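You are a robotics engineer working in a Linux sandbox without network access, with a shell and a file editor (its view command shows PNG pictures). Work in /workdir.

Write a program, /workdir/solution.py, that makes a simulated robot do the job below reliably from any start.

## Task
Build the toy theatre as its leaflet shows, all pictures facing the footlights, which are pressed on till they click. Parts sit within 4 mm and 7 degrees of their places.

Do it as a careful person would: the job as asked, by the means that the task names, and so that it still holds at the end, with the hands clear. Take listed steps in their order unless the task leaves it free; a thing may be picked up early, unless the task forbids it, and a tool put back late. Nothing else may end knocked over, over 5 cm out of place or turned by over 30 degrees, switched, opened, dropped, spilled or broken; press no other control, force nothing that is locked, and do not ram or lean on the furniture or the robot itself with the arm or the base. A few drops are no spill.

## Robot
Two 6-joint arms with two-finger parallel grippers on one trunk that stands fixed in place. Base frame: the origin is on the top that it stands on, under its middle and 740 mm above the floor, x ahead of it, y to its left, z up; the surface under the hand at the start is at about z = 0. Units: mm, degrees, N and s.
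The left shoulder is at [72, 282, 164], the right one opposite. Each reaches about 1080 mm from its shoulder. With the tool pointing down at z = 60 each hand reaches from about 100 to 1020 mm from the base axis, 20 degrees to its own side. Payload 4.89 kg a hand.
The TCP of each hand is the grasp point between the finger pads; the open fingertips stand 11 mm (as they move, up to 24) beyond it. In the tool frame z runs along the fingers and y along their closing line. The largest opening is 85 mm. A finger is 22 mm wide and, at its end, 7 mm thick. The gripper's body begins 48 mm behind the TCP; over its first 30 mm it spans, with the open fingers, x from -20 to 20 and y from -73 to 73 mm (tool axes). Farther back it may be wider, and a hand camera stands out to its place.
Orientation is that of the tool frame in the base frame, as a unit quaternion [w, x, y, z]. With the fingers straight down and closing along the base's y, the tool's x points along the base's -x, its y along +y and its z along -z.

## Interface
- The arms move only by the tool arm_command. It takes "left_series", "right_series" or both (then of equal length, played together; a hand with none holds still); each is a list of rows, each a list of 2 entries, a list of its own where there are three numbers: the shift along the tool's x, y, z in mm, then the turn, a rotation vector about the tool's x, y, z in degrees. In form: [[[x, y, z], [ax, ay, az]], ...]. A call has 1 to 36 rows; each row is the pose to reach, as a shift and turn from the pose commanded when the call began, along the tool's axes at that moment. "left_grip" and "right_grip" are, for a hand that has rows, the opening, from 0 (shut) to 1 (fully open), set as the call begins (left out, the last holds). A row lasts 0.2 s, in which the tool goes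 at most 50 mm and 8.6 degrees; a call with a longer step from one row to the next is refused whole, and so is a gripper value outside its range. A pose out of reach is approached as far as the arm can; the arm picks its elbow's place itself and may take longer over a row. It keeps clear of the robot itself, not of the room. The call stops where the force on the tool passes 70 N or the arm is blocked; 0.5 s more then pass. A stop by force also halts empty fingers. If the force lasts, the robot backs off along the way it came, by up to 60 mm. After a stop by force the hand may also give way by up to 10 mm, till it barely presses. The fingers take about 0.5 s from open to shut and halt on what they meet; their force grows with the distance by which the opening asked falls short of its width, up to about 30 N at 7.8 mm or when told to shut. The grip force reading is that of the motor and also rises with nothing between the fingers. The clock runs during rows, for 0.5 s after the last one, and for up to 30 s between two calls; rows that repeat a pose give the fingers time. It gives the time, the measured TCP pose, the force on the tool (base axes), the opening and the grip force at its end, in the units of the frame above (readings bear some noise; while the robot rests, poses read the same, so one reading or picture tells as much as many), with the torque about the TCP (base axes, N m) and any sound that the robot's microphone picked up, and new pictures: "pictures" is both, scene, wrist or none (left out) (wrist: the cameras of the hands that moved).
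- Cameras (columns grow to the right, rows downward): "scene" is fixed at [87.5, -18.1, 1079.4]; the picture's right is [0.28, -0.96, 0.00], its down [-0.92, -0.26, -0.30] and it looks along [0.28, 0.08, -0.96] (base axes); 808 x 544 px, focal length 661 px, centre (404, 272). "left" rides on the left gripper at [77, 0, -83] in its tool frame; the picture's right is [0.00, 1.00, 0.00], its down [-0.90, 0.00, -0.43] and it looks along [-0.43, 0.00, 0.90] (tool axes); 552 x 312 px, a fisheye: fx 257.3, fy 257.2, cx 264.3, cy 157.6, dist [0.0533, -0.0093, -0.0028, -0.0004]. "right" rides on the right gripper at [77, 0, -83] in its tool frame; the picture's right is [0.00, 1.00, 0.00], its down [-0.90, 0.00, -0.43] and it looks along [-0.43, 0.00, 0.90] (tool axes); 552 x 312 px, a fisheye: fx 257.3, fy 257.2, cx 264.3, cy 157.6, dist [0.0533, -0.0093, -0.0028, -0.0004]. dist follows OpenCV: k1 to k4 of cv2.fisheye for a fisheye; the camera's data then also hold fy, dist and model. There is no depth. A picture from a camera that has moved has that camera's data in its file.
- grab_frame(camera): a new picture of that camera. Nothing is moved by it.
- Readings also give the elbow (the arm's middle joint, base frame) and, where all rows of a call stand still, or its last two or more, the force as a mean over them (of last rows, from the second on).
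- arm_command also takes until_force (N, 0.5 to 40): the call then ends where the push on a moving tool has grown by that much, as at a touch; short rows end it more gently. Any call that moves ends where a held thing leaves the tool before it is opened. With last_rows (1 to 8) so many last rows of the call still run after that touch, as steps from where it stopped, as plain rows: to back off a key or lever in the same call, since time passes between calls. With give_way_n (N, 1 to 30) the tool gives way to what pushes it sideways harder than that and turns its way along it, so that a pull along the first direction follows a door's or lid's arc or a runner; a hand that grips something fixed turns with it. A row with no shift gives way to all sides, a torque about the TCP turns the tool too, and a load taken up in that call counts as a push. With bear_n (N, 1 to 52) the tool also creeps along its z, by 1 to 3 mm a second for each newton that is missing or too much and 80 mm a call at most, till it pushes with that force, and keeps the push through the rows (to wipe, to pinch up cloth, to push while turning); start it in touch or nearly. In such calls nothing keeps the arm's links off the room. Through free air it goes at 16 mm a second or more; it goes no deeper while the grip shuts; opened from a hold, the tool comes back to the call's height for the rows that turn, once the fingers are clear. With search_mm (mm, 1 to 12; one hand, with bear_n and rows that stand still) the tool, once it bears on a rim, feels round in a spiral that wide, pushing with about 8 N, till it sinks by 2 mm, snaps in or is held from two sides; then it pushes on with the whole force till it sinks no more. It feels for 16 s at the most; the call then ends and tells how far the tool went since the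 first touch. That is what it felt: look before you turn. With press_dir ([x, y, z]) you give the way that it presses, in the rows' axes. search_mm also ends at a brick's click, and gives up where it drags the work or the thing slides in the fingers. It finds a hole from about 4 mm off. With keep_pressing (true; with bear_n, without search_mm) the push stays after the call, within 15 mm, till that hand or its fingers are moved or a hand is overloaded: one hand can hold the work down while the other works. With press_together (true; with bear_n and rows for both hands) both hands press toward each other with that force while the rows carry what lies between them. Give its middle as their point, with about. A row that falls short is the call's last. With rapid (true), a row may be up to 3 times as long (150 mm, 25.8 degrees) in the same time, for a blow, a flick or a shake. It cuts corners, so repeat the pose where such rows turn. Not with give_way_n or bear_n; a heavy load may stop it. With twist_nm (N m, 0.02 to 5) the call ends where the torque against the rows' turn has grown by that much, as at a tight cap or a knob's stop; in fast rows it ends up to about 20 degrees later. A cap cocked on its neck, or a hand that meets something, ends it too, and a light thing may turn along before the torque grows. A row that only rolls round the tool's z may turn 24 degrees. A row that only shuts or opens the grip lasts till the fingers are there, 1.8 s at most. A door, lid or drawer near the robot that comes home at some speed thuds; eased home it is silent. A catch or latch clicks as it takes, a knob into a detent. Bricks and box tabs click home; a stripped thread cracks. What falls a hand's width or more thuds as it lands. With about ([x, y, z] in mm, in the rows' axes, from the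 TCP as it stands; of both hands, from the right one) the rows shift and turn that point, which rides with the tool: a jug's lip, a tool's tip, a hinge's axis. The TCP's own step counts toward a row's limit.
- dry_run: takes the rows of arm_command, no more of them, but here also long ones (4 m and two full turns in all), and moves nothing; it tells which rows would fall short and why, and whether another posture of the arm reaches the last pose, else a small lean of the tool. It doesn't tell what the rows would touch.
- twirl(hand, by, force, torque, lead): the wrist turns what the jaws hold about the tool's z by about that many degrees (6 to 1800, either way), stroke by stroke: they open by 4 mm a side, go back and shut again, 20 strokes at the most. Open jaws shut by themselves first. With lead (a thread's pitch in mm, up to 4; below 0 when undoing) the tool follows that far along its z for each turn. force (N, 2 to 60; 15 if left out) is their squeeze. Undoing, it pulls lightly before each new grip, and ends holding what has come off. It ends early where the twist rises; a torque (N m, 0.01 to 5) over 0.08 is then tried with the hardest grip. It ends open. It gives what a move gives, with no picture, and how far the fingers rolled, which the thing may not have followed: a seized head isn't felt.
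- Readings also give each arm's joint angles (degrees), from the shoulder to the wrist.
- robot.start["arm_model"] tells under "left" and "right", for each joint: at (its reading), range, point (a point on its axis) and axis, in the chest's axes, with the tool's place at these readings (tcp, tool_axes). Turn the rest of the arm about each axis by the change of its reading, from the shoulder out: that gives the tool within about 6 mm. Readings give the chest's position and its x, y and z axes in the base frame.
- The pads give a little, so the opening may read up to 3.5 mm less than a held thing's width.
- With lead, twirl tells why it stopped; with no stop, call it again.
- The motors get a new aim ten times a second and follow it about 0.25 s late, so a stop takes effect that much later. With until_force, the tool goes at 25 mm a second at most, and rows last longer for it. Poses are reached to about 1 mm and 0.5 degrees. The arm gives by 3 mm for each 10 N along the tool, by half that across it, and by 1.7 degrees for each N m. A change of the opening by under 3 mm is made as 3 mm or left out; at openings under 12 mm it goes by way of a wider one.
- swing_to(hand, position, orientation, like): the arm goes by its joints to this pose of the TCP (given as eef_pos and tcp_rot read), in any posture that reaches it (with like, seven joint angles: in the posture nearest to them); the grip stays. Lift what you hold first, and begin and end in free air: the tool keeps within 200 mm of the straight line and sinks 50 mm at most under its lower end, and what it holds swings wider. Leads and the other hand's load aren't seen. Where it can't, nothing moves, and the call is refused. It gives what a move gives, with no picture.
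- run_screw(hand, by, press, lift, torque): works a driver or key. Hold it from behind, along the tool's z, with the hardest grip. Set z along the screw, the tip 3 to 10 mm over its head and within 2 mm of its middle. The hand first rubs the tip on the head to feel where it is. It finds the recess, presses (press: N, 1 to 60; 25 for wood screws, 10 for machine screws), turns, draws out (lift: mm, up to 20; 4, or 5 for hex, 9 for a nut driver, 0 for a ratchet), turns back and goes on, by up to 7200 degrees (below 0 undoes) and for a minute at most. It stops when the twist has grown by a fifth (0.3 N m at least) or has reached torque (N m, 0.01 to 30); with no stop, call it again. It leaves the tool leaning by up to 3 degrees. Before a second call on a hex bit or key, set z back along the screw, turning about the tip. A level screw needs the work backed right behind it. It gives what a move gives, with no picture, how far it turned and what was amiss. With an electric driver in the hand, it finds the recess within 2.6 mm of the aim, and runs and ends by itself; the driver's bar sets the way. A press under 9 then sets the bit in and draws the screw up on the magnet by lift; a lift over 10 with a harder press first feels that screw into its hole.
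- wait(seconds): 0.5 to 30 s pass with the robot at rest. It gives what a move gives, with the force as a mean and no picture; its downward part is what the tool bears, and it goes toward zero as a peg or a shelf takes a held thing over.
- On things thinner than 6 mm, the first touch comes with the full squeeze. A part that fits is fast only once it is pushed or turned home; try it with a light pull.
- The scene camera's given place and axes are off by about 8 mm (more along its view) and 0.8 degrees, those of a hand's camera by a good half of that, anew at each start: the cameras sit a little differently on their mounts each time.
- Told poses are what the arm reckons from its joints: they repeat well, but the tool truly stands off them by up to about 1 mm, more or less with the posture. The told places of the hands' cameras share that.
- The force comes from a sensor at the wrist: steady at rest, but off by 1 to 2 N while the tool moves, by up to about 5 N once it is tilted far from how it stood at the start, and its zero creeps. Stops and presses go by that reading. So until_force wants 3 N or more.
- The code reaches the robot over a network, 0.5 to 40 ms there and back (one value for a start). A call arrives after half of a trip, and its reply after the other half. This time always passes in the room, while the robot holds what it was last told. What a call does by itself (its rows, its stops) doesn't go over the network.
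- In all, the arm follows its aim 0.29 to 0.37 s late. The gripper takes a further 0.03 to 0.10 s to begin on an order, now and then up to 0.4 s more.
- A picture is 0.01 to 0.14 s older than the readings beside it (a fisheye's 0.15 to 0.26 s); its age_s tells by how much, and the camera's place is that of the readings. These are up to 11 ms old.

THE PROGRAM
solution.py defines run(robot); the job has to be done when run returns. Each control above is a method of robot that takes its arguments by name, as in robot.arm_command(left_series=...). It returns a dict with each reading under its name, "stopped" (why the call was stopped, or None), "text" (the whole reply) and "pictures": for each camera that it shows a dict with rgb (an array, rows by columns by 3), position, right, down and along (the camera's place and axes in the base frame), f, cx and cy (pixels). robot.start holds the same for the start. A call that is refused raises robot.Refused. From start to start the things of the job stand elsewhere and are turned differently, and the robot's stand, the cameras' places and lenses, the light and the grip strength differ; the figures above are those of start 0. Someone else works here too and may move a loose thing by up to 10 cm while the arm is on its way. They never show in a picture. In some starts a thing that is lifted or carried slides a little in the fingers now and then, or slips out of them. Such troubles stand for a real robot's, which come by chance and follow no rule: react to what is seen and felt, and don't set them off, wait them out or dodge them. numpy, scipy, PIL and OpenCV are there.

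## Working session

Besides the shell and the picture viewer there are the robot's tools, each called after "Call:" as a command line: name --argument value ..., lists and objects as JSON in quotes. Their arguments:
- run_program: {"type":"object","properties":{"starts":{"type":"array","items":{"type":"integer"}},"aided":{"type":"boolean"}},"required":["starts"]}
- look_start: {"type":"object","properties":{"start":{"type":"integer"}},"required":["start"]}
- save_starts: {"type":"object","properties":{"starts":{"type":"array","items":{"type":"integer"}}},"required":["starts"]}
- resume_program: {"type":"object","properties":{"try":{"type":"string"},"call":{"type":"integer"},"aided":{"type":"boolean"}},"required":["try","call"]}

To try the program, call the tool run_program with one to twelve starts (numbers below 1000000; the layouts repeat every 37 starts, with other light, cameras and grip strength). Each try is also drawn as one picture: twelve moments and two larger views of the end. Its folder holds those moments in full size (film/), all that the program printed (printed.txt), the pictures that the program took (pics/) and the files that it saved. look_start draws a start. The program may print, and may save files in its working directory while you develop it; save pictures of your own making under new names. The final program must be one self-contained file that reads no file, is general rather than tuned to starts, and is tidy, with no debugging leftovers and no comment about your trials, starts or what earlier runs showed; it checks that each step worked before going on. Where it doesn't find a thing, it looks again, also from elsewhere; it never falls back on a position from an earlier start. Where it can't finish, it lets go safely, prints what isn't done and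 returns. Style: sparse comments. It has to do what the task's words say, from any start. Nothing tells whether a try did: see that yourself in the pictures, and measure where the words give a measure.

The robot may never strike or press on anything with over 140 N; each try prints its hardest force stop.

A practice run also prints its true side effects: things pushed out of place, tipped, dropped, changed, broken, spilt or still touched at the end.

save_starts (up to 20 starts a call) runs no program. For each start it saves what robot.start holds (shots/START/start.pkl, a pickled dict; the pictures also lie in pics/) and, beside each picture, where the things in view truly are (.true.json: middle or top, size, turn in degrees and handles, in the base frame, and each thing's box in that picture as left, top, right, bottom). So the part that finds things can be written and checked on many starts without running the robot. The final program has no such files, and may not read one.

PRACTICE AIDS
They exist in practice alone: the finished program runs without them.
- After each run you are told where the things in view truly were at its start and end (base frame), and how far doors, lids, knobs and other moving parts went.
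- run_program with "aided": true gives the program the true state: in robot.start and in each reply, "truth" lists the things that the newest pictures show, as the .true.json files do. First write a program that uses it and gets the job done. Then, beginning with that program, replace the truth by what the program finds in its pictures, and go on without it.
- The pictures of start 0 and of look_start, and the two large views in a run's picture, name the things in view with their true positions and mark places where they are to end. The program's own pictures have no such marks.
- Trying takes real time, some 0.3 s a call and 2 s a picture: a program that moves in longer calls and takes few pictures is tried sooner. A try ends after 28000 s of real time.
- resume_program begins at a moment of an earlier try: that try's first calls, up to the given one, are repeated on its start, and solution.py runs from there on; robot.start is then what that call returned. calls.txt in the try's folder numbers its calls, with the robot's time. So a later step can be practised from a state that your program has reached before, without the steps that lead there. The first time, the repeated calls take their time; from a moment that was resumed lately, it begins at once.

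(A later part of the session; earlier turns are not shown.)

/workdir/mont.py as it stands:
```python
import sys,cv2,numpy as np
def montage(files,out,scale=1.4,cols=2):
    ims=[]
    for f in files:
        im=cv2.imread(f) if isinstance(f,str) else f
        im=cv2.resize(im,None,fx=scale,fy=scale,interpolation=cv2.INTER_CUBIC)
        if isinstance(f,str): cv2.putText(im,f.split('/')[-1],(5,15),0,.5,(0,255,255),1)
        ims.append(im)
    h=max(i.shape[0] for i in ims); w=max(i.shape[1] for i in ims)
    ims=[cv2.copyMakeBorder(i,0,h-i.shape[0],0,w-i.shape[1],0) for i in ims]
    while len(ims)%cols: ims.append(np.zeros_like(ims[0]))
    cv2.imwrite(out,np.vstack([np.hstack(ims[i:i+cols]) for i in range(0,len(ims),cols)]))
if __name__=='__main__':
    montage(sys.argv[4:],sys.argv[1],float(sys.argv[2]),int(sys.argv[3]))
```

```bash
cd /workdir && ls && wc -l src/* dev/* && cat src/a_geom.py src/b_arm.py
```

```text
__pycache__
dev
mont.py
pics
runs
shots
solution.py
src
start0
tmp
  137 src/a_geom.py
  161 src/b_arm.py
  135 src/c_fit.py
   97 src/d_kit.py
  183 src/e_room.py
   59 dev/load.py
   17 dev/m1.py
   31 dev/m2.py
   24 dev/m3.py
    7 dev/t1.py
  851 total
import itertools
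import math

import cv2
import numpy as np
from scipy import ndimage
from scipy.optimize import least_squares
from scipy.spatial.transform import Rotation

# ---------------------------------------------------------------- geometry
# Poses are 4x4 matrices, lengths mm, angles degrees.

X, Y, Z = np.eye(3)


def pose(R=None, p=(0, 0, 0)):
    T = np.eye(4)
    if R is not None:
        T[:3, :3] = R
    T[:3, 3] = p
    return T


def shift(x, y=None, z=None):
    return pose(None, x if y is None else (x, y, z))


def turn(axis, angle):
    x, y, z = axis
    K = np.array([[0, -z, y], [z, 0, -x], [-y, x, 0]], float)
    a = math.radians(angle)
    return pose(np.eye(3) + math.sin(a) * K + (1 - math.cos(a)) * K @ K)


def twist(v):
    """Pose from three shifts and a rotation vector."""
    a = math.sqrt(v[3] ** 2 + v[4] ** 2 + v[5] ** 2)
    T = turn(np.asarray(v[3:6]) / a, a) if a > 1e-12 else np.eye(4)
    T[:3, 3] = v[:3]
    return T


def untwist(T):
    return np.r_[T[:3, 3], Rotation.from_matrix(T[:3, :3]).as_rotvec(degrees=True)]


def flat(x, y, yaw, z=0.0):
    return shift(x, y, z) @ turn(Z, yaw)


def inv(T):
    return pose(T[:3, :3].T, -T[:3, :3].T @ T[:3, 3])


def apply(T, P):
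    return np.asarray(P, float) @ T[:3, :3].T + T[:3, 3]


def yaw_of(T):
    return math.degrees(math.atan2(T[1, 0], T[0, 0]))


def wrap(a):
    return (a + 180) % 360 - 180


def norm(v):
    return float(np.linalg.norm(v))


def unit(v):
    return np.asarray(v, float) / (np.linalg.norm(v, axis=-1, keepdims=True) + 1e-12)


def angle(u, v):
    return math.degrees(math.acos(np.clip(unit(u) @ unit(v), -1, 1)))


DOWN = turn(Y, 180)


def down(p, yaw=0.0, lean=0.0):
    """Tool pose with the fingers down; a positive lean lifts the camera's side."""
    return shift(p) @ turn(Z, yaw) @ DOWN @ turn(Y, lean)


class View:
    """One picture with its camera. `mount` holds that camera's correction, shared by all its pictures."""

    def __init__(self, picture, mount, tool=None, width=None):
        self.rgb = np.asarray(picture["rgb"], np.float32)
        self.h, self.w = self.rgb.shape[:2]
        U, _, Vt = np.linalg.svd(np.column_stack([picture[k] for k in ("right", "down", "along")]))
        self.told = pose(U @ Vt, picture["position"])
        self.f = np.array([picture["f"], picture.get("fy", picture["f"])], float)
        self.c = np.array([picture["cx"], picture["cy"]], float) - 0.5
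        self.dist = np.array(picture["dist"], float) if picture.get("model") == "fisheye" else None
        self.mount, self.tool, self.width = mount, tool, width

    @property
    def T(self):
        return self.told @ twist(self.mount)

    def bend(self, th):
        k, t2 = self.dist, th * th
        return th * (1 + t2 * (k[0] + t2 * (k[1] + t2 * (k[2] + t2 * k[3]))))

    def project(self, P, T=None):
        T = self.T if T is None else T
        Q = (np.asarray(P, float) - T[:3, 3]) @ T[:3, :3]
        if self.dist is None:
            return Q[..., :2] / np.maximum(Q[..., 2:], 1e-3) * self.f + self.c
        r = np.hypot(Q[..., 0], Q[..., 1]) + 1e-9
        th = np.minimum(np.arctan2(r, Q[..., 2]), 1.5)
        return Q[..., :2] * (self.bend(th) / r)[..., None] * self.f + self.c

    def rays(self, uv):
        m = (np.asarray(uv, float) - self.c) / self.f
        r = np.linalg.norm(m, axis=-1) + 1e-9
        if self.dist is None:
            th = np.arctan(r)
        else:
            grid = np.linspace(0, 1.5, 600)
            th = np.interp(r, self.bend(grid), grid)
        d = np.concatenate([m * (np.sin(th) / r)[..., None], np.cos(th)[..., None]], -1)
        return d @ self.T[:3, :3].T

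    def on_level(self, uv, z):
        d, o = self.rays(uv), self.T[:3, 3]
        return o + d * ((z - o[2]) / np.minimum(d[..., 2], -1e-3))[..., None]

    def sample(self, uv, image=None):
        uv = np.asarray(uv, np.float32)
        grid = uv if uv.ndim == 3 else uv.reshape(1, -1, 2)
        image = self.rgb if image is None else image
        out = cv2.remap(image, np.ascontiguousarray(grid), None, cv2.INTER_LINEAR, borderMode=cv2.BORDER_REPLICATE)
        return out.reshape(uv.shape[:-1] + image.shape[2:])


# ---------------------------------------------------------------- arms

MIRROR = np.diag([1.0, -1.0, 1.0, 1.0])
SHOULDER_Z, UPPER, FORE, ASIDE, WRIST, TOOL = 164.0, 425.0, 392.0, 134.0, 100.0, 242.0


class Blocked(Exception):
    """A step cannot go on as planned."""


class Hand:
    """One arm: its readings, its kinematics and its basic moves."""

    def __init__(self, rig, name):
        self.rig, self.name = rig, name
        model = rig.last["arm_model"][name]
        self.flip = MIRROR if name == "left" else np.eye(4)
        self.base = np.array([*model["point"][0][:2], 0.0])
        self.limits = np.delete(np.array(model["range"], float), 2, 0) + [3, -3]
        self.mount = np.zeros(6)
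        self.aim = self.T
        self.unloaded = np.zeros(3)
        self.load = []

    def reading(self, key):
        return self.rig.last[f"{self.name}_{key}"]

    @property
    def T(self):
        w, x, y, z = self.reading("tcp_rot")
        return pose(Rotation.from_quat([x, y, z, w]).as_matrix(), self.reading("eef_pos"))

    @property
    def q(self):
        return np.delete(np.array(self.reading("joint angles"), float), 2)

    @property
    def width(self):
        return float(self.reading("width"))

    @property
    def force(self):
        return np.array(self.rig.last.get(f"{self.name}_mean force", self.reading("wrist_force")), float)

    def frames(self, q):
        """Tool pose and the capsules (ends, radius) of the links."""
        a, b, c, d, e, f = np.radians(q)
        u, v = np.array([math.cos(a), math.sin(a), 0]), np.array([-math.sin(a), math.cos(a), 0])
        foot = apply(self.flip, self.base)
        top = foot + SHOULDER_Z * Z
        elbow = top + UPPER * (math.sin(b) * u + math.cos(b) * Z)
        wrist = elbow + FORE * (math.sin(b + c) * u + math.cos(b + c) * Z)
        phi = b + c - d
        w, n = math.cos(phi) * u - math.sin(phi) * Z, -math.sin(phi) * u - math.cos(phi) * Z
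        z = n * math.sin(e) + v * math.cos(e)
        x = -w * math.cos(f) + np.cross(z, -w) * math.sin(f)
        knuckle = wrist + ASIDE * v
        centre = knuckle + WRIST * w
        T = pose(np.column_stack([x, np.cross(z, x), z]), centre + TOOL * z)
        ends = np.array([[foot, top + 20 * Z], [top + 38 * v, top + 158 * v], [top + 138 * v, elbow + 138 * v],
                         [elbow + 27 * v, elbow + 147 * v], [elbow + 7 * v, wrist + 7 * v],
                         [wrist - 13 * v, wrist + 127 * v], [knuckle - 20 * w, centre], [centre - 20 * z, centre + 100 * z]])
        return self.flip @ T @ self.flip, apply(self.flip, ends)

    def fk(self, q):
        return self.frames(q)[0]

    def ik(self, T):
        """Joint angles with the elbow up and the wrist ahead of the forearm, or None."""
        T = self.flip @ T @ self.flip
        x, z = T[:3, 0], T[:3, 2]
        W = T[:3, 3] - TOOL * z - apply(self.flip, self.base) - SHOULDER_Z * Z
        r = math.hypot(W[0], W[1])
        if r < ASIDE + 8:
            return None
        a = math.atan2(W[1], W[0]) - math.asin(ASIDE / r)
        u, v = np.array([math.cos(a), math.sin(a), 0]), np.array([-math.sin(a), math.cos(a), 0])
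        e = math.acos(np.clip(z @ v, -1, 1))
        phi = math.atan2(-z @ u, -z[2])
        w = math.cos(phi) * u - math.sin(phi) * Z
        s, h = (W - WRIST * w) @ u, (W - WRIST * w)[2]
        k = (s * s + h * h - UPPER ** 2 - FORE ** 2) / (2 * UPPER * FORE)
        if not -1 < k < 0.985 or math.sin(e) < 0.25:
            return None
        c = math.acos(k)
        b = math.atan2(s, h) - math.atan2(FORE * math.sin(c), UPPER + FORE * k)
        q = np.degrees([a, b, c, b + c - phi, e, math.atan2(x @ np.cross(z, -w), -x @ w)])
        return q if np.all((q > self.limits[:, 0]) & (q < self.limits[:, 1])) else None

    def play(self, poses, grip=None, look=False, rest=0, **options):
        """Go through the poses, one row each; `grip` is an opening in mm. Returns why it stopped, if it did."""
        poses = list(poses) + [poses[-1]] * (rest + 2 * look)
        if grip is not None:
            options[f"{self.name}_grip"] = float(np.clip(grip / 85, 0, 1))
        stopped = None
        while poses and not stopped:
            start, rows = self.aim, []
            for T in poses[:36]:
                step = untwist(inv(start) @ T)
                if rows and norm(step[3:]) > 165:
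                    break
                rows.append([step[:3].round(3).tolist(), step[3:].round(3).tolist()])
            way, poses = [start] + poses[:len(rows)], poses[len(rows):]
            if look and not poses:
                options["pictures"] = "wrist"
            stopped = self.rig.call("arm_command", **{f"{self.name}_series": rows}, **options)["stopped"]
            self.track(way, stopped, "bear_n" in options)
        return stopped

    def track(self, way, stopped, crept):
        """Keep count of the commanded pose, from which the next rows are reckoned."""
        T = self.T
        self.aim = way[-1]
        if stopped and "row's line" in stopped:
            self.aim = min((B for A, C in zip(way, way[1:]) for B in between(A, C, 0.2)),
                           key=lambda B: norm(B[:3, 3] - T[:3, 3]))
        off = untwist(inv(self.aim) @ T)
        if crept or (stopped and "row's line" not in stopped) or norm(off[:3]) > 6:
            self.aim = T
        elif norm(self.force - self.unloaded) < 2.5:
            self.aim = self.aim @ twist(0.15 * off)

    def line(self, goal, step=40.0, **options):
        return self.play(between(self.aim, goal, step), **options)

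    def grip(self, width):
        self.play([self.aim], grip=width, rest=3)

    def view(self):
        picture = self.rig.last.get("pictures", {}).get(self.name)
        if picture is None:
            picture = self.rig.call("grab_frame", camera=self.name)["pictures"][self.name]
        return View(picture, self.mount, self.T, self.width)


def between(A, B, step=40.0):
    """Poses on the straight way from A to B, without A."""
    d = untwist(inv(A) @ B)
    n = max(1, math.ceil(max(norm(d[:3]) / step, norm(d[3:]) / min(7.5, step))))
    return [A @ twist(d * i / n) for i in range(1, n + 1)]


class Rig:
    """The robot with its latest readings."""

    def __init__(self, robot):
        self.robot, self.last = robot, dict(robot.start)
        self.left, self.right = Hand(self, "left"), Hand(self, "right")

    def call(self, name, **arguments):
        reply = getattr(self.robot, name)(**arguments)
        if name == "grab_frame":
            self.last["pictures"] = {**self.last.get("pictures", {}), **reply["pictures"]}
        elif name != "dry_run":
            self.last = {"arm_model": self.last["arm_model"], **reply}
        return reply

    def other(self, hand):
        return self.right if hand is self.left else self.left
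```

```bash
cd /workdir && cat src/c_fit.py src/d_kit.py src/e_room.py dev/load.py solution.py
```

```text
# ---------------------------------------------------------------- boxes and edges

def box(lo, hi, T=None):
    """A box as its middle's pose and its half sizes."""
    lo, hi = np.array(lo, float), np.array(hi, float)
    middle = shift((lo + hi) / 2)
    return (middle if T is None else T @ middle), np.abs(hi - lo) / 2


def moved(T, boxes):
    return [(T @ B, half) for B, half in boxes]


def hidden(origin, P, boxes, grow=0.0):
    """Which points have one of the boxes between them and the origin."""
    out = np.zeros(len(P), bool)
    for B, half in boxes:
        o = (origin - B[:3, 3]) @ B[:3, :3]
        d = (P - origin) @ B[:3, :3]
        d[np.abs(d) < 1e-9] = 1e-9
        a, b = (-half - grow - o) / d, (half + grow - o) / d
        near, far = np.minimum(a, b).max(1), np.maximum(a, b).min(1)
        out |= (near < far) & (near > 0) & (near < 1)
    return out


def distance(P, boxes):
    """Signed distance of each point from the nearest box."""
    out = np.full(len(P), 1e4)
    for B, half in boxes:
        d = np.abs((P - B[:3, 3]) @ B[:3, :3]) - half
        out = np.minimum(out, np.linalg.norm(np.maximum(d, 0), axis=1) + np.minimum(d.max(1), 0))
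    return out


def tip_z(width):
    """How far the fingertips stand beyond the TCP."""
    return math.sqrt(57.5 ** 2 - (width / 2 - 5.7) ** 2) - 33.0


def gripper_boxes(width, camera=True):
    t, w = tip_z(width), width / 2
    out = [box((-38, -38, -142), (38, 38, -78)), box((-20, -62, -90), (20, 62, -55))]
    for s in (1, -1):
        out += [box((-11, s * w, t - 38), (11, s * (w + 7.5), t)),
                box((-9, s * w, t - 38), (9, s * (w + 12), t - 8)),
                box((-20, s * (w + 1), t - 62), (20, s * (w + 15), t - 38)),
                box((-14, s * (w + 1), t - 62), (14, s * (w + 32), t - 42)),
                box((-20, s * 4, -70), (20, s * (w + 28), t - 56))]
    if camera:
        out.append(box((30, -24, -122), (104, 24, -68)))
    return out


def edges(corners, spacing=2.5, closed=True, margin=1.2, sign=0):
    """Rows of point, tangent and sign along a polygon; sign 1 says that the right-hand side is the darker."""
    corners = np.asarray(corners, float)
    rows = []
    for a, b in zip(corners, np.roll(corners, -1, 0) if closed else corners[1:]):
        length = norm(b - a)
        if length > 2 * margin:
            n = max(1, round((length - 2 * margin) / spacing))
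            s = margin + (np.arange(n) + 0.5) * (length - 2 * margin) / n
            rows += [np.r_[a + k * (b - a) / length, (b - a) / length, sign] for k in s]
    return np.array(rows)


def rectangle(x, y, dx, dy, z):
    return [(x - dx, y - dy, z), (x + dx, y - dy, z), (x + dx, y + dy, z), (x - dx, y + dy, z)]


def in_picture(view, uv, border=3):
    return ((uv[:, 0] > border) & (uv[:, 0] < view.w - 1 - border) & (uv[:, 1] > border) & (uv[:, 1] < view.h - 1 - border)
            & (np.linalg.norm((uv - view.c) / view.f, axis=1) < 1.0))


def seen(view, P, blockers=(), grow=1.5):
    """Which points the picture shows."""
    ok = in_picture(view, view.project(P))
    origin = view.T[:3, 3]
    if view.tool is not None:
        ok &= ~hidden(origin, P, moved(view.tool, gripper_boxes(view.width, False)), 2.5)
    return ok & ~hidden(origin, P, blockers, grow)


def trace(view, camera, T, rows, reach):
    """The picture's edge nearest to each model edge: its pixel, its normal and its strength."""
    P = apply(T, rows[:, :3])
    uv = view.project(P, camera)
    along = unit(view.project(P + 0.5 * rows[:, 3:6] @ T[:3, :3].T, camera) - uv)
    normal = np.column_stack([-along[:, 1], along[:, 0]])
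    s = np.arange(-reach - 1.5, reach + 1.51, 0.5)
    grid = uv[:, None] + s[None, :, None] * normal[:, None]
    profile = sum(view.sample(grid + k * along[:, None]) for k in (-1.0, 0.0, 1.0)) / 3
    change = profile[:, 3:] - profile[:, :-3]
    s = (s[3:] + s[:-3]) / 2
    level = profile.mean((1, 2))[:, None] + 25
    signed = -change.mean(2) * rows[:, 6:7] * math.sqrt(3)
    power = np.where(rows[:, 6:7] == 0, np.linalg.norm(change, axis=2), signed) / level
    mid = power[:, 1:-1]
    peak = (mid >= power[:, :-2]) & (mid >= power[:, 2:]) & (mid > 0)
    score = np.where(peak, np.minimum(mid, 0.6) * np.exp(-0.5 * (s[1:-1] / (0.7 * reach)) ** 2), -1)
    k, i = score.argmax(1) + 1, np.arange(len(uv))
    a, b, c = power[i, k - 1], power[i, k], power[i, k + 1]
    offset = s[k] + 0.5 * np.clip(0.5 * (a - c) / np.minimum(a - 2 * b + c, -1e-9), -1, 1)
    return uv + offset[:, None] * normal, normal, np.where(score.max(1) > 0, b, 0.0)


def fit_edges(scene, sigma, reaches=(8, 4, 2.5, 2), x=None):
    """Fit the parameters of scene(x) -> [(view, camera pose, thing's pose, edge rows)].

    Returns them with the share of edge points that the pictures confirm."""
    sigma = np.asarray(sigma, float)
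    x = np.zeros(len(sigma)) if x is None else np.array(x, float)
    share = 0.0
    for reach in reaches:
        found = [trace(*item, reach) if len(item[3]) else None for item in scene(x)]
        if all(f is None for f in found):
            break
        strength = np.concatenate([f[2] for f in found if f is not None])
        weight = np.clip((strength - 0.04) / 0.15, 0, 1)

        def misses(x):
            return np.concatenate([((view.project(apply(T, rows[:, :3]), camera) - f[0]) * f[1]).sum(1)
                                   for (view, camera, T, rows), f in zip(scene(x), found) if f is not None])

        for _ in range(3):
            r = misses(x)
            J = np.column_stack([(misses(x + d) - r) / 0.01 for d in 0.01 * np.eye(len(x))])
            w = weight / (1 + (r / (0.2 * reach)) ** 2) ** 1.5 / 0.6 ** 2
            x = x - np.linalg.solve(J.T @ (J * w[:, None]) + np.diag(sigma ** -2), J.T @ (w * r) + x / sigma ** 2)
        share = float(np.mean((np.abs(misses(x)) < 1.0) & (strength > 0.07)))
    return x, share


# ---------------------------------------------------------------- the kit
# Each thing's own axes: x to the back, y to the left, z up; pictures face -x. A part's origin is under its foot.

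DECK, BOARD, BLOCK, TAB = 20.0, 9.0, 23.0, 14.0
STUDS = [(-78, 40), (-78, -40)]
SOCKETS = [(-78, 98), (-78, -98)]
PILLAR_TOP, PEG_TOP, BEAM = 114.0, 136.0, 10.0


class Flat:
    """A panel or figure: its outline (y, z) above the tab, its slots, and where the fingertips take it."""

    def __init__(self, name, rack, stored, slot, tab, grasp, outline):
        self.name, self.rack, self.stored, self.slot, self.tab, self.grasp = name, rack, stored, slot, tab, grasp
        self.outline = np.array(outline, float)
        lo, hi = self.outline.min(0), self.outline.max(0)
        self.height = hi[1]
        self.boxes = [box((-1.5, lo[0], TAB), (1.5, hi[0], hi[1])), box((-1.5, -tab, 0), (1.5, tab, TAB))]

    def rows(self, view, T):
        """Edges of the face that is turned to the camera."""
        x = math.copysign(1.5, apply(inv(T), view.T[:3, 3])[0])
        tab = [(self.tab, TAB), (self.tab, 0), (-self.tab, 0), (-self.tab, TAB)]
        return np.vstack([edges([(x, y, z) for y, z in self.outline], 2.0),
                          edges([(x, y, z) for y, z in tab], 2.0, closed=False)])


def skyline(heights):
    return [(-84, TAB), (84, TAB)] + list(zip(np.linspace(84, -84, len(heights)), heights))


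FLATS = {part.name: part for part in [
    Flat("waves", "panels", (-105, -60), (-52, 0), 50, (0, 16.5), skyline([30, 36] * 5 + [30])),
    Flat("houses", "panels", (-35, -60), (14, 0), 50, (0, 22), skyline([50, 62, 50, 64, 50, 62, 50, 64, 50, 62, 50])),
    Flat("hills", "panels", (35, -60), (58, 0), 50, (0, 42), skyline([78, 86, 88, 80, 74, 76, 86, 90, 84])),
    Flat("sky", "panels", (105, -60), (80, 0), 50, (0, 78), skyline([106, 111.3, 115, 117.3, 118, 117.3, 115, 111.3, 106])),
    Flat("whale", "figures", (25, 80), (-30, -26), 11, (0, 18),
         [(-16, 14), (22, 14), (27, 30), (24, 44), (14, 50), (0, 48), (-12, 42), (-13, 54), (-26, 56)]),
    Flat("boat", "figures", (25, -20), (-30, 40), 11, (0, 25), [(-14, 14), (14, 14), (25, 38), (0, 70), (-25, 38)]),
    Flat("lighthouse", "figures", (95, 40), (-8, -64), 11, (0, 54), [(-15, 14), (15, 14), (8, 88), (0, 98), (-8, 88)]),
    Flat("clock tower", "figures", (95, 110), (36, 5), 11, (0, 62), [(-12, 14), (12, 14), (12, 84), (0, 102), (-12, 84)]),
    Flat("fir tree", "figures", (95, -30), (36, 60), 11, (0, 58),
         [(-12, 14), (12, 14), (4, 26), (4, 49), (18, 49), (0, 100), (-18, 49), (-4, 49), (-4, 26)])]}


def rings(profile, count=28):
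    a = np.linspace(0, 2 * np.pi, count, endpoint=False)
    return np.array([(r * c, r * s, z) for r, z in profile for c, s in zip(np.cos(a), np.sin(a))])


def corners(lo, hi):
    return np.array(list(itertools.product(*zip(lo, hi))), float)


class Solid:
    """A part made of convex pieces, known by its outline."""

    def __init__(self, name, pieces):
        self.name, self.pieces = name, pieces
        self.boxes = [box(piece.min(0), piece.max(0)) for piece in pieces]
        self.height = max(piece[:, 2].max() for piece in pieces)

    def hulls(self, view, T):
        shown = [view.project(apply(T, piece)).astype(np.float32) for piece in self.pieces]
        order = [cv2.convexHull(uv, returnPoints=False).ravel() for uv in shown]
        return [(piece[k], uv[k]) for piece, uv, k in zip(self.pieces, shown, order)]

    def rows(self, view, T):
        hulls, out = self.hulls(view, T), []
        for i, (P, _) in enumerate(hulls):
            rows = edges(P, 1.5, margin=0.1)
            for j, (_, other) in enumerate(hulls):
                if j != i and len(rows):
                    rows = rows[[cv2.pointPolygonTest(other, (float(u), float(v)), True) < -0.7
                                 for u, v in view.project(apply(T, rows[:, :3]))]]
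            out.append(rows)
        return np.vstack(out)


FOOTLIGHT = Solid("footlight", [rings([(8, 0), (8, 10), (7.4, 12.7), (5.6, 15.2), (2.2, 17)])])
FINIAL = Solid("finial", [rings([(7.7, 0), (7.7, 13.5), (4.5, 17)]), rings([(4.5, 17), (8.5, 21), (6, 27), (1, 31)])])
PILLAR = Solid("pillar", [corners((-6, -6, 0), (6, 6, TAB)), corners((-8.7, -8.7, TAB), (8.7, 8.7, PILLAR_TOP)),
                          rings([(4, PILLAR_TOP), (4, PEG_TOP - 3), (2.5, PEG_TOP)], 16)])
PILLARS_STORED = [(25, -115), (95, -115)]
CREST = [(80, BEAM), (80, 24), (42, 37), (0, 42), (-42, 37), (-80, 24), (-80, BEAM)]
HEADER = Solid("header", [corners((-11, -110, 0), (11, 110, BEAM)),
                          np.array([(x, y, z) for x in (-2, 2) for y, z in CREST], float)])

HOLES = ([(*part.slot, 1.8, part.tab + 0.5) for part in FLATS.values()] + [(*p, 6.3, 6.3) for p in SOCKETS])
STAGE_ROWS = np.vstack([edges(rectangle(*hole, DECK), 3.0, sign=-1) for hole in HOLES]
                       + [edges(rectangle(0, 0, 98, 112, DECK), 4.0)])
STAGE_BOXES = [box((-98, -112, 0), (98, 112, DECK))] + [box((x - 3, y - 3, DECK), (x + 3, y + 3, DECK + 8)) for x, y in STUDS]
BLOCKS = {"panels": (0, -60, 119, 64), "figures": (60, 0, 49, 137)}
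RACK_BOXES = {name: [box((-140, -160, 0), (140, 160, BOARD)), box((x - dx, y - dy, BOARD), (x + dx, y + dy, BLOCK))]
              for name, (x, y, dx, dy) in BLOCKS.items()}


# ---------------------------------------------------------------- keeping clear

RADII = np.array([66.0, 62, 52, 58, 42, 44, 44, 42])
POST = [box((-70, -52, 0), (52, 52, 130)), box((-90, -35, 0), (25, 35, 1100))]
CAMERA = pose(np.column_stack([[0, 1, 0], [-0.9026, 0, -0.4305], [-0.4305, 0, 0.9026]]), (77, 0, -83))


def skin(boxes, spacing):
    """Points spread over the faces of the boxes."""
    out = [np.zeros((0, 3))]
    for B, half in boxes:
        P = np.stack(np.meshgrid(*[np.linspace(-h, h, math.ceil(2 * h / spacing) + 1) for h in half]), -1).reshape(-1, 3)
        out.append(apply(B, P[(np.abs(P) > half - 1e-6).any(1)]))
    return np.vstack(out)


def gripper_skin(width, known={}):
    """Points on the fingers and on the rest of the gripper."""
    width = round(width)
    if width not in known:
        boxes = gripper_boxes(width)
        tips = [boxes[i] for i in (2, 3, 7, 8)]
        rest = [b for i, b in enumerate(boxes) if i not in (2, 3, 7, 8)]
        P = skin(rest, 12.0)
        known[width] = skin(tips, 4.0), P[distance(P, rest) > -1]
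    return known[width]


def beads(ends):
    """Spheres along the links: middles, radii and link numbers."""
    counts = (4, 4, 12, 4, 12, 5, 4, 4)
    link = np.repeat(np.arange(8), counts)
    s = np.concatenate([np.linspace(0, 1, n) for n in counts])[:, None]
    return ends[link, 0] * (1 - s) + ends[link, 1] * s, RADII[link], link


def apart(P, r, Q, s):
    return float((np.sqrt(np.maximum((P * P).sum(1)[:, None] + (Q * Q).sum(1) - 2 * P @ Q.T, 0)) - s - np.reshape(r, (-1, 1))).min())


def arm_boxes(hand):
    """The arm as something that blocks a view."""
    T, ends = hand.frames(hand.q)
    out = moved(hand.T, gripper_boxes(hand.width))
    for (a, b), r in zip(ends, RADII):
        z = unit(b - a)
        x = unit(np.cross(z, (0.3, 0.9, 0.1)))
        out.append((pose(np.column_stack([x, np.cross(z, x), z]), (a + b) / 2), np.array([r, r, norm(b - a) / 2 + r / 2])))
    return out


def looking_at(target, azimuth, elevation, reach):
    """Tool pose whose camera has the target in its middle."""
    R = down((0, 0, 0), azimuth, elevation - 64.5)
    C = R @ CAMERA
    return shift(np.asarray(target, float) - C[:3, 2] * reach - C[:3, 3]) @ R


class Room:
    """What stands where, and ways between it."""

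    def __init__(self, rig):
        self.rig = rig
        self.things = {"post": POST}

    def boxes(self, without=()):
        return [b for name, boxes in self.things.items() if name not in without for b in boxes]

    def gauge(self, hand, width=None, without=(), load=None, other=None):
        """A function of the joint angles: the gaps left by the fingers with their load, and by all else."""
        boxes = self.boxes(without)
        tips, body = gripper_skin(hand.width if width is None else width)
        tips = np.vstack([tips, skin(hand.load if load is None else load, 4.0)])
        span = np.linalg.norm(np.vstack([tips, body]), axis=1).max() + 40
        middles, sizes = np.array([B[:3, 3] for B, _ in boxes]), np.array([norm(half) for _, half in boxes])
        mate = self.rig.other(hand)
        if other is not False:
            T, ends = mate.frames(mate.q if other is None else other)
            mate_middles, mate_radii, _ = beads(ends)
            mate_boxes = moved(T, gripper_boxes(mate.width) + mate.load)

        def gaps(q):
            T, ends = hand.frames(q)
            near = [b for b, k in zip(boxes, np.linalg.norm(middles - T[:3, 3], axis=1) - sizes < span) if k]
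            P, Q = apply(T, tips), apply(T, body)
            C, r, link = beads(ends)
            far, own, Q3 = link >= 3, link <= 2, np.vstack([Q[::3], P[::12]])
            fine = min(distance(P, near).min(), P[:, 2].min())
            coarse = min(distance(Q, near).min() + 6, Q[:, 2].min() + 6, (distance(C[link >= 2], boxes) - r[link >= 2]).min(),
                         (C[far, 2] - r[far]).min(), apart(Q3, 0, C[link <= 4], r[link <= 4]),
                         apart(C[link >= 5], r[link >= 5], C[own], r[own]))
            if other is not False:
                coarse = min(coarse, apart(C, r, mate_middles, mate_radii) - 10, apart(Q3, 0, mate_middles, mate_radii) - 10,
                             (distance(C[far], mate_boxes) - r[far]).min() - 5, distance(Q3, mate_boxes).min() - 5)
            return fine, coarse

        return gaps

    def fits(self, hand, T, gaps, fine=15.0, coarse=15.0):
        q = hand.ik(T)
        return q is not None and all(np.greater_equal(gaps(q), (fine, coarse)))

    def ways(self, hand, goal, width=None):
        """Clear ways to the goal as lists of poses, the lowest first."""
        start = hand.aim
        gaps = self.gauge(hand, max(hand.width, width or 0))
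        ends = [hand.ik(start), hand.ik(goal)]
        if ends[0] is None:
            ends[0] = hand.q
        if ends[1] is None:
            return
        least = [np.minimum(gaps(q), 14.0) - 1.5 for q in ends]

        def raised(T, z, inward):
            away = unit((T[:3, 3] - hand.base) * (1, 1, 0))
            return shift(max(0, z - T[2, 3]) * Z + inward * away) @ T

        def clear(way):
            for T in reversed(way):
                q = hand.ik(T)
                need = np.full(2, 12.5)
                for end, low in zip((start, goal), least):
                    if norm((T[:3, 3] - end[:3, 3])[:2]) < 12 or norm(T[:3, 3] - end[:3, 3]) < 50:
                        need = np.minimum(need, low)
                if q is None or any(gaps(q) < need):
                    return False
            return True

        middle = [None, down((380, math.copysign(230, hand.base[1]), 300)), down((430, math.copysign(400, hand.base[1]), 300))]
        for via, out, z in itertools.product(middle, (0, 60), (0, 70, 100, 130, 160, 200, 240, 290, 340)):
            stops = [raised(start, z, out), *([] if via is None else [via]), raised(goal, z, out)]
            joints = [hand.ik(T) for T in stops]
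            if any(q is None for q in joints) or (z and z < min(start[2, 3], goal[2, 3])):
                continue
            way = between(start, stops[0], 22) + [T for a, b in zip(joints, joints[1:]) for T in swing(hand, a, b)]
            way += between(stops[-1], goal, 22)
            if clear(way):
                yield thinned(start, way)

    def allowed(self, hand, way):
        """Whether the robot itself takes this way to its end."""
        picked = [way[i] for i in np.unique(np.linspace(0, len(way) - 1, min(len(way), 36)).round().astype(int))]
        rows = [untwist(inv(hand.aim) @ T).reshape(2, 3).round(2).tolist() for T in picked]
        try:
            reply = self.rig.call("dry_run", **{f"{hand.name}_series": rows})
        except self.rig.robot.Refused:
            return True
        return "fall short" not in reply["text"]

    def go(self, hand, goal, then=(), **options):
        """Move to the goal by a clear way; `then` are poses that must be in reach from there."""
        for way in itertools.islice(self.ways(hand, goal, options.get("grip")), 3):
            if self.allowed(hand, way + list(then)):
                stopped = hand.play(way, **options)
                if stopped or norm(hand.T[:3, 3] - goal[:3, 3]) > 8:
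                    raise Blocked(f"the {hand.name} hand was stopped on its way: {stopped}")
                return True
        return False


def swing(hand, a, b):
    """Poses along an even change of the joint angles, without the first."""
    n = 1
    while True:
        way = [hand.fk(a + (b - a) * i / n) for i in range(n + 1)]
        steps = np.array([untwist(inv(A) @ B) for A, B in zip(way, way[1:])])
        excess = max(np.linalg.norm(steps[:, :3], axis=1).max() / 22, np.linalg.norm(steps[:, 3:], axis=1).max() / 3.9)
        if excess <= 1:
            return way[1:]
        n = max(n + 1, math.ceil(n * excess))


def thinned(start, way):
    """Drop the poses that lie in line with their neighbours, as far as a row's length allows."""
    out = [start]
    for T, after in zip(way, way[1:]):
        step, part = untwist(inv(out[-1]) @ after), untwist(inv(out[-1]) @ T)
        bend = norm(np.cross(part[:3], unit(step[:3])))
        if norm(step[:3]) > 45 or norm(step[3:]) > 7.9 or bend > 2:
            out.append(T)
    return out[1:] + [way[-1]]
import glob,pickle,sys
sys.path.insert(0,'/workdir')
for _f in sorted(glob.glob('/workdir/src/[a-y]_*.py')):
    exec(compile(open(_f).read(),_f,'exec'),globals())
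from mont import montage
class Fake:
    def __init__(s,n): s.start=pickle.load(open(f'/workdir/shots/{n}/start.pkl','rb'))
def jpath(h,G):
    q0,q1=h.ik(h.T),h.ik(G)
    n=2
    while True:
        P=[h.fk(q0+(q1-q0)*i/n) for i in range(n+1)]
        d=[untwist(inv(a)@b) for a,b in zip(P,P[1:])]
        if max(norm(x[:3]) for x in d)<45 and max(norm(x[3:]) for x in d)<8: return P[1:]
        n+=1
CAM=pose(np.column_stack([[0,1,0],[-.9026,0,-.4305],[-.4305,0,.9026]]),(77,0,-83))
def eye_pose(target,az,el,d):
    R=down((0,0,0),az,-(90-el-25.5)); C=R@CAM
    return shift(np.array(target)-C[:3,2]*d-C[:3,3])@R
class Spy:
    """Logs calls to calls.log and keeps replies with pictures."""
    def __init__(s,robot):
        s._r=robot; s.start=robot.start; s.Refused=robot.Refused; s.n=0; s.f=open('calls.log','w'); s.keep=[]
    def __getattr__(s,name):
        fn=getattr(s._r,name)
        def call(**k):
            try: r=fn(**k)
            except s.Refused as e:
                s.f.write(f'REFUSED {name} {e}\n'); s.f.flush(); raise
            if name!='dry_run':
                s.n+=1
                o={a:(f"{len(b)}r {np.round(b[-1],1).ravel().tolist()}" if a.endswith('series') else b) for a,b in k.items()}
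                hs=[h for h in('left','right') if h+'_series' in k] or ['left']
                t=' '.join(f"{r.get(h+'_eef_pos')} w{r.get(h+'_width')} F{r.get(h+'_wrist_force')} M{r.get(h+'_moment')}" for h in hs)
                known=('left_','right_','chest','time','left joints','right joints')
                extra=' ; '.join(l for l in r['text'].split('\n') if not l.startswith(known))
                s.f.write(f"{s.n} t{r.get('time')} {name[:4]} {o} -> {t} {extra}\n"); s.f.flush()
                if r.get('pictures'): s.keep.append((s.n,r))
            return r
        return call
def draw(view,items,scale=2):
    im=cv2.resize(np.ascontiguousarray(view.rgb[...,::-1]).astype(np.uint8),None,fx=scale,fy=scale,interpolation=cv2.INTER_CUBIC)
    for uv,col in items:
        for p in np.asarray(uv).reshape(-1,2):
            if np.all(np.abs(p)<5000): cv2.circle(im,tuple(int(a) for a in ((p+.5)*scale-.5)*8),6,col,-1,cv2.LINE_AA,3)
    return im
def leaflet_boxes(T):
    return [box((0,-210,-3),(297,210,0),T@turn(Y,-55)), box((60,-210,0),(180,210,80),T), box((175,-900,0),(400,900,1200),T), box((-900,-900,0),(400,-620,1200),T)]
def truth_room(room,truth):
    t={x['name']:x for x in truth}
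    P=lambda x: flat(*x['centre'][:2],x['yaw']+90)
    room.things['stage']=moved(P(t['theatre stage']),STAGE_BOXES)
    A=P(t['waves panel'])@shift(105,60,0); B=P(t['whale figure'])@shift(-25,-80,0)
    for n,T in (('panels',A),('figures',B)): room.things[n]=moved(T,RACK_BOXES[n])
    for p in FLATS.values(): room.things[p.name]=moved((A if p.rack=='panels' else B)@shift(*p.stored,9),p.boxes)
    for i,p in enumerate(PILLARS_STORED): room.things[f'pillar{i}']=moved(B@shift(*p,9),PILLAR.boxes)
    room.things['leaflet']=leaflet_boxes(flat(A[0,3]+159,A[1,3]-330,0))
    h=t['theatre header']; room.things['header']=moved(P(h)@shift(0,0,h['centre'][2]-21),HEADER.boxes)
    return A,B
exec(open('/workdir/dev/load.py').read())
import time
def run(robot):
    robot=Spy(robot)
    rig=Rig(robot); L,R=rig.left,rig.right; data=[]; out=open('out.txt','w'); room=Room(rig); small=[]
    def P(*a): print(*a,file=out,flush=True)
    def keep(h,tag):
        data.append(dict(tag=tag,hand=h.name,pic=rig.last['pictures'][h.name],T=h.T,w=h.width,To=rig.other(h).T,wo=rig.other(h).width,ql=L.q,qr=R.q,truth=rig.last.get('truth')))
        note(rig.last['truth'])
    def note(truth):
        for t in truth:
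            if t['name'] in('finial','footlight') and all(norm(np.subtract(t['centre'],s['centre']))>14 for s in small): small.append(t)
    def go(h,G,tag=None):
        t=time.process_time()
        ok=room.go(h,G,look=tag is not None)
        if not ok: P('no way',tag,G[:3,3].round())
        elif tag: keep(h,tag)
        return ok
    try:
        note(robot.start['truth'])
        truth_room(room,robot.start['truth'])
        for h,sg in((L,1),(R,-1)):
            p=h.T[:3,3]; h.line(down((min(p[0],480),p[1],330)))
        go(R,down((420,-330,310),0,20),'survey')
        for p,yaw,lean in (((400,300,320),0,0),((360,520,300),0,30),((470,430,330),0,20),((470,110,330),0,20),((330,110,300),0,30),((370,330,290),0,40)):
            go(L,down(p,yaw,lean),'survey')
        go(L,down((420,380,320)))
        for p,yaw,lean in (((470,-220,330),0,0),((320,-170,300),0,25)):
            go(R,down(p,yaw,lean),'survey')
        st=[t for t in robot.start['truth'] if t['name']=='theatre stage'][0]; c=(*st['centre'][:2],20)
        for h,sg in((R,-1),(L,1)):
            for az,el,d in ((0,70,220),(-90*sg,64,170),(-160*sg,70,190),(60*sg,60,180)):
                go(h,looking_at(c,az,el,d),'stage')
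            go(h,down((420,380*sg,320)))
        for k,s in enumerate(small):
            P(s); got=[]
            for el,d in ((55,160),(65,190),(45,220),(70,250)):
                for az in (0,-90,90,180,-45,45,-135,135):
                    if len(got)>=3 or any(abs(wrap(az-a))<60 for a in got): continue
                    G=looking_at(s['centre'],az,el,d); g=room.gauge(L)
                    if not room.fits(L,G,g): continue
                    if hidden((G@CAMERA)[:3,3],np.array([s['centre']])+[0,0,3],room.boxes()+arm_boxes(L)[-8:-6])[0]: continue
                    if go(L,G,f'small{k}'): got.append(az); P('   ',az,el,d)
        h=[t for t in robot.start['truth'] if t['name']=='theatre header'][0]
        go(L,down((420,380,320))); n=0
        for az in (h['yaw']+90,h['yaw']-90,h['yaw'],h['yaw']+180):
            G=looking_at(h['centre'],az,60,200)
            if n<2 and room.fits(R,G,room.gauge(R)): n+=go(R,G,'header')
    finally:
        pickle.dump(dict(data=data,small=small,truth=robot.start['truth']),open('data.pkl','wb'))
```

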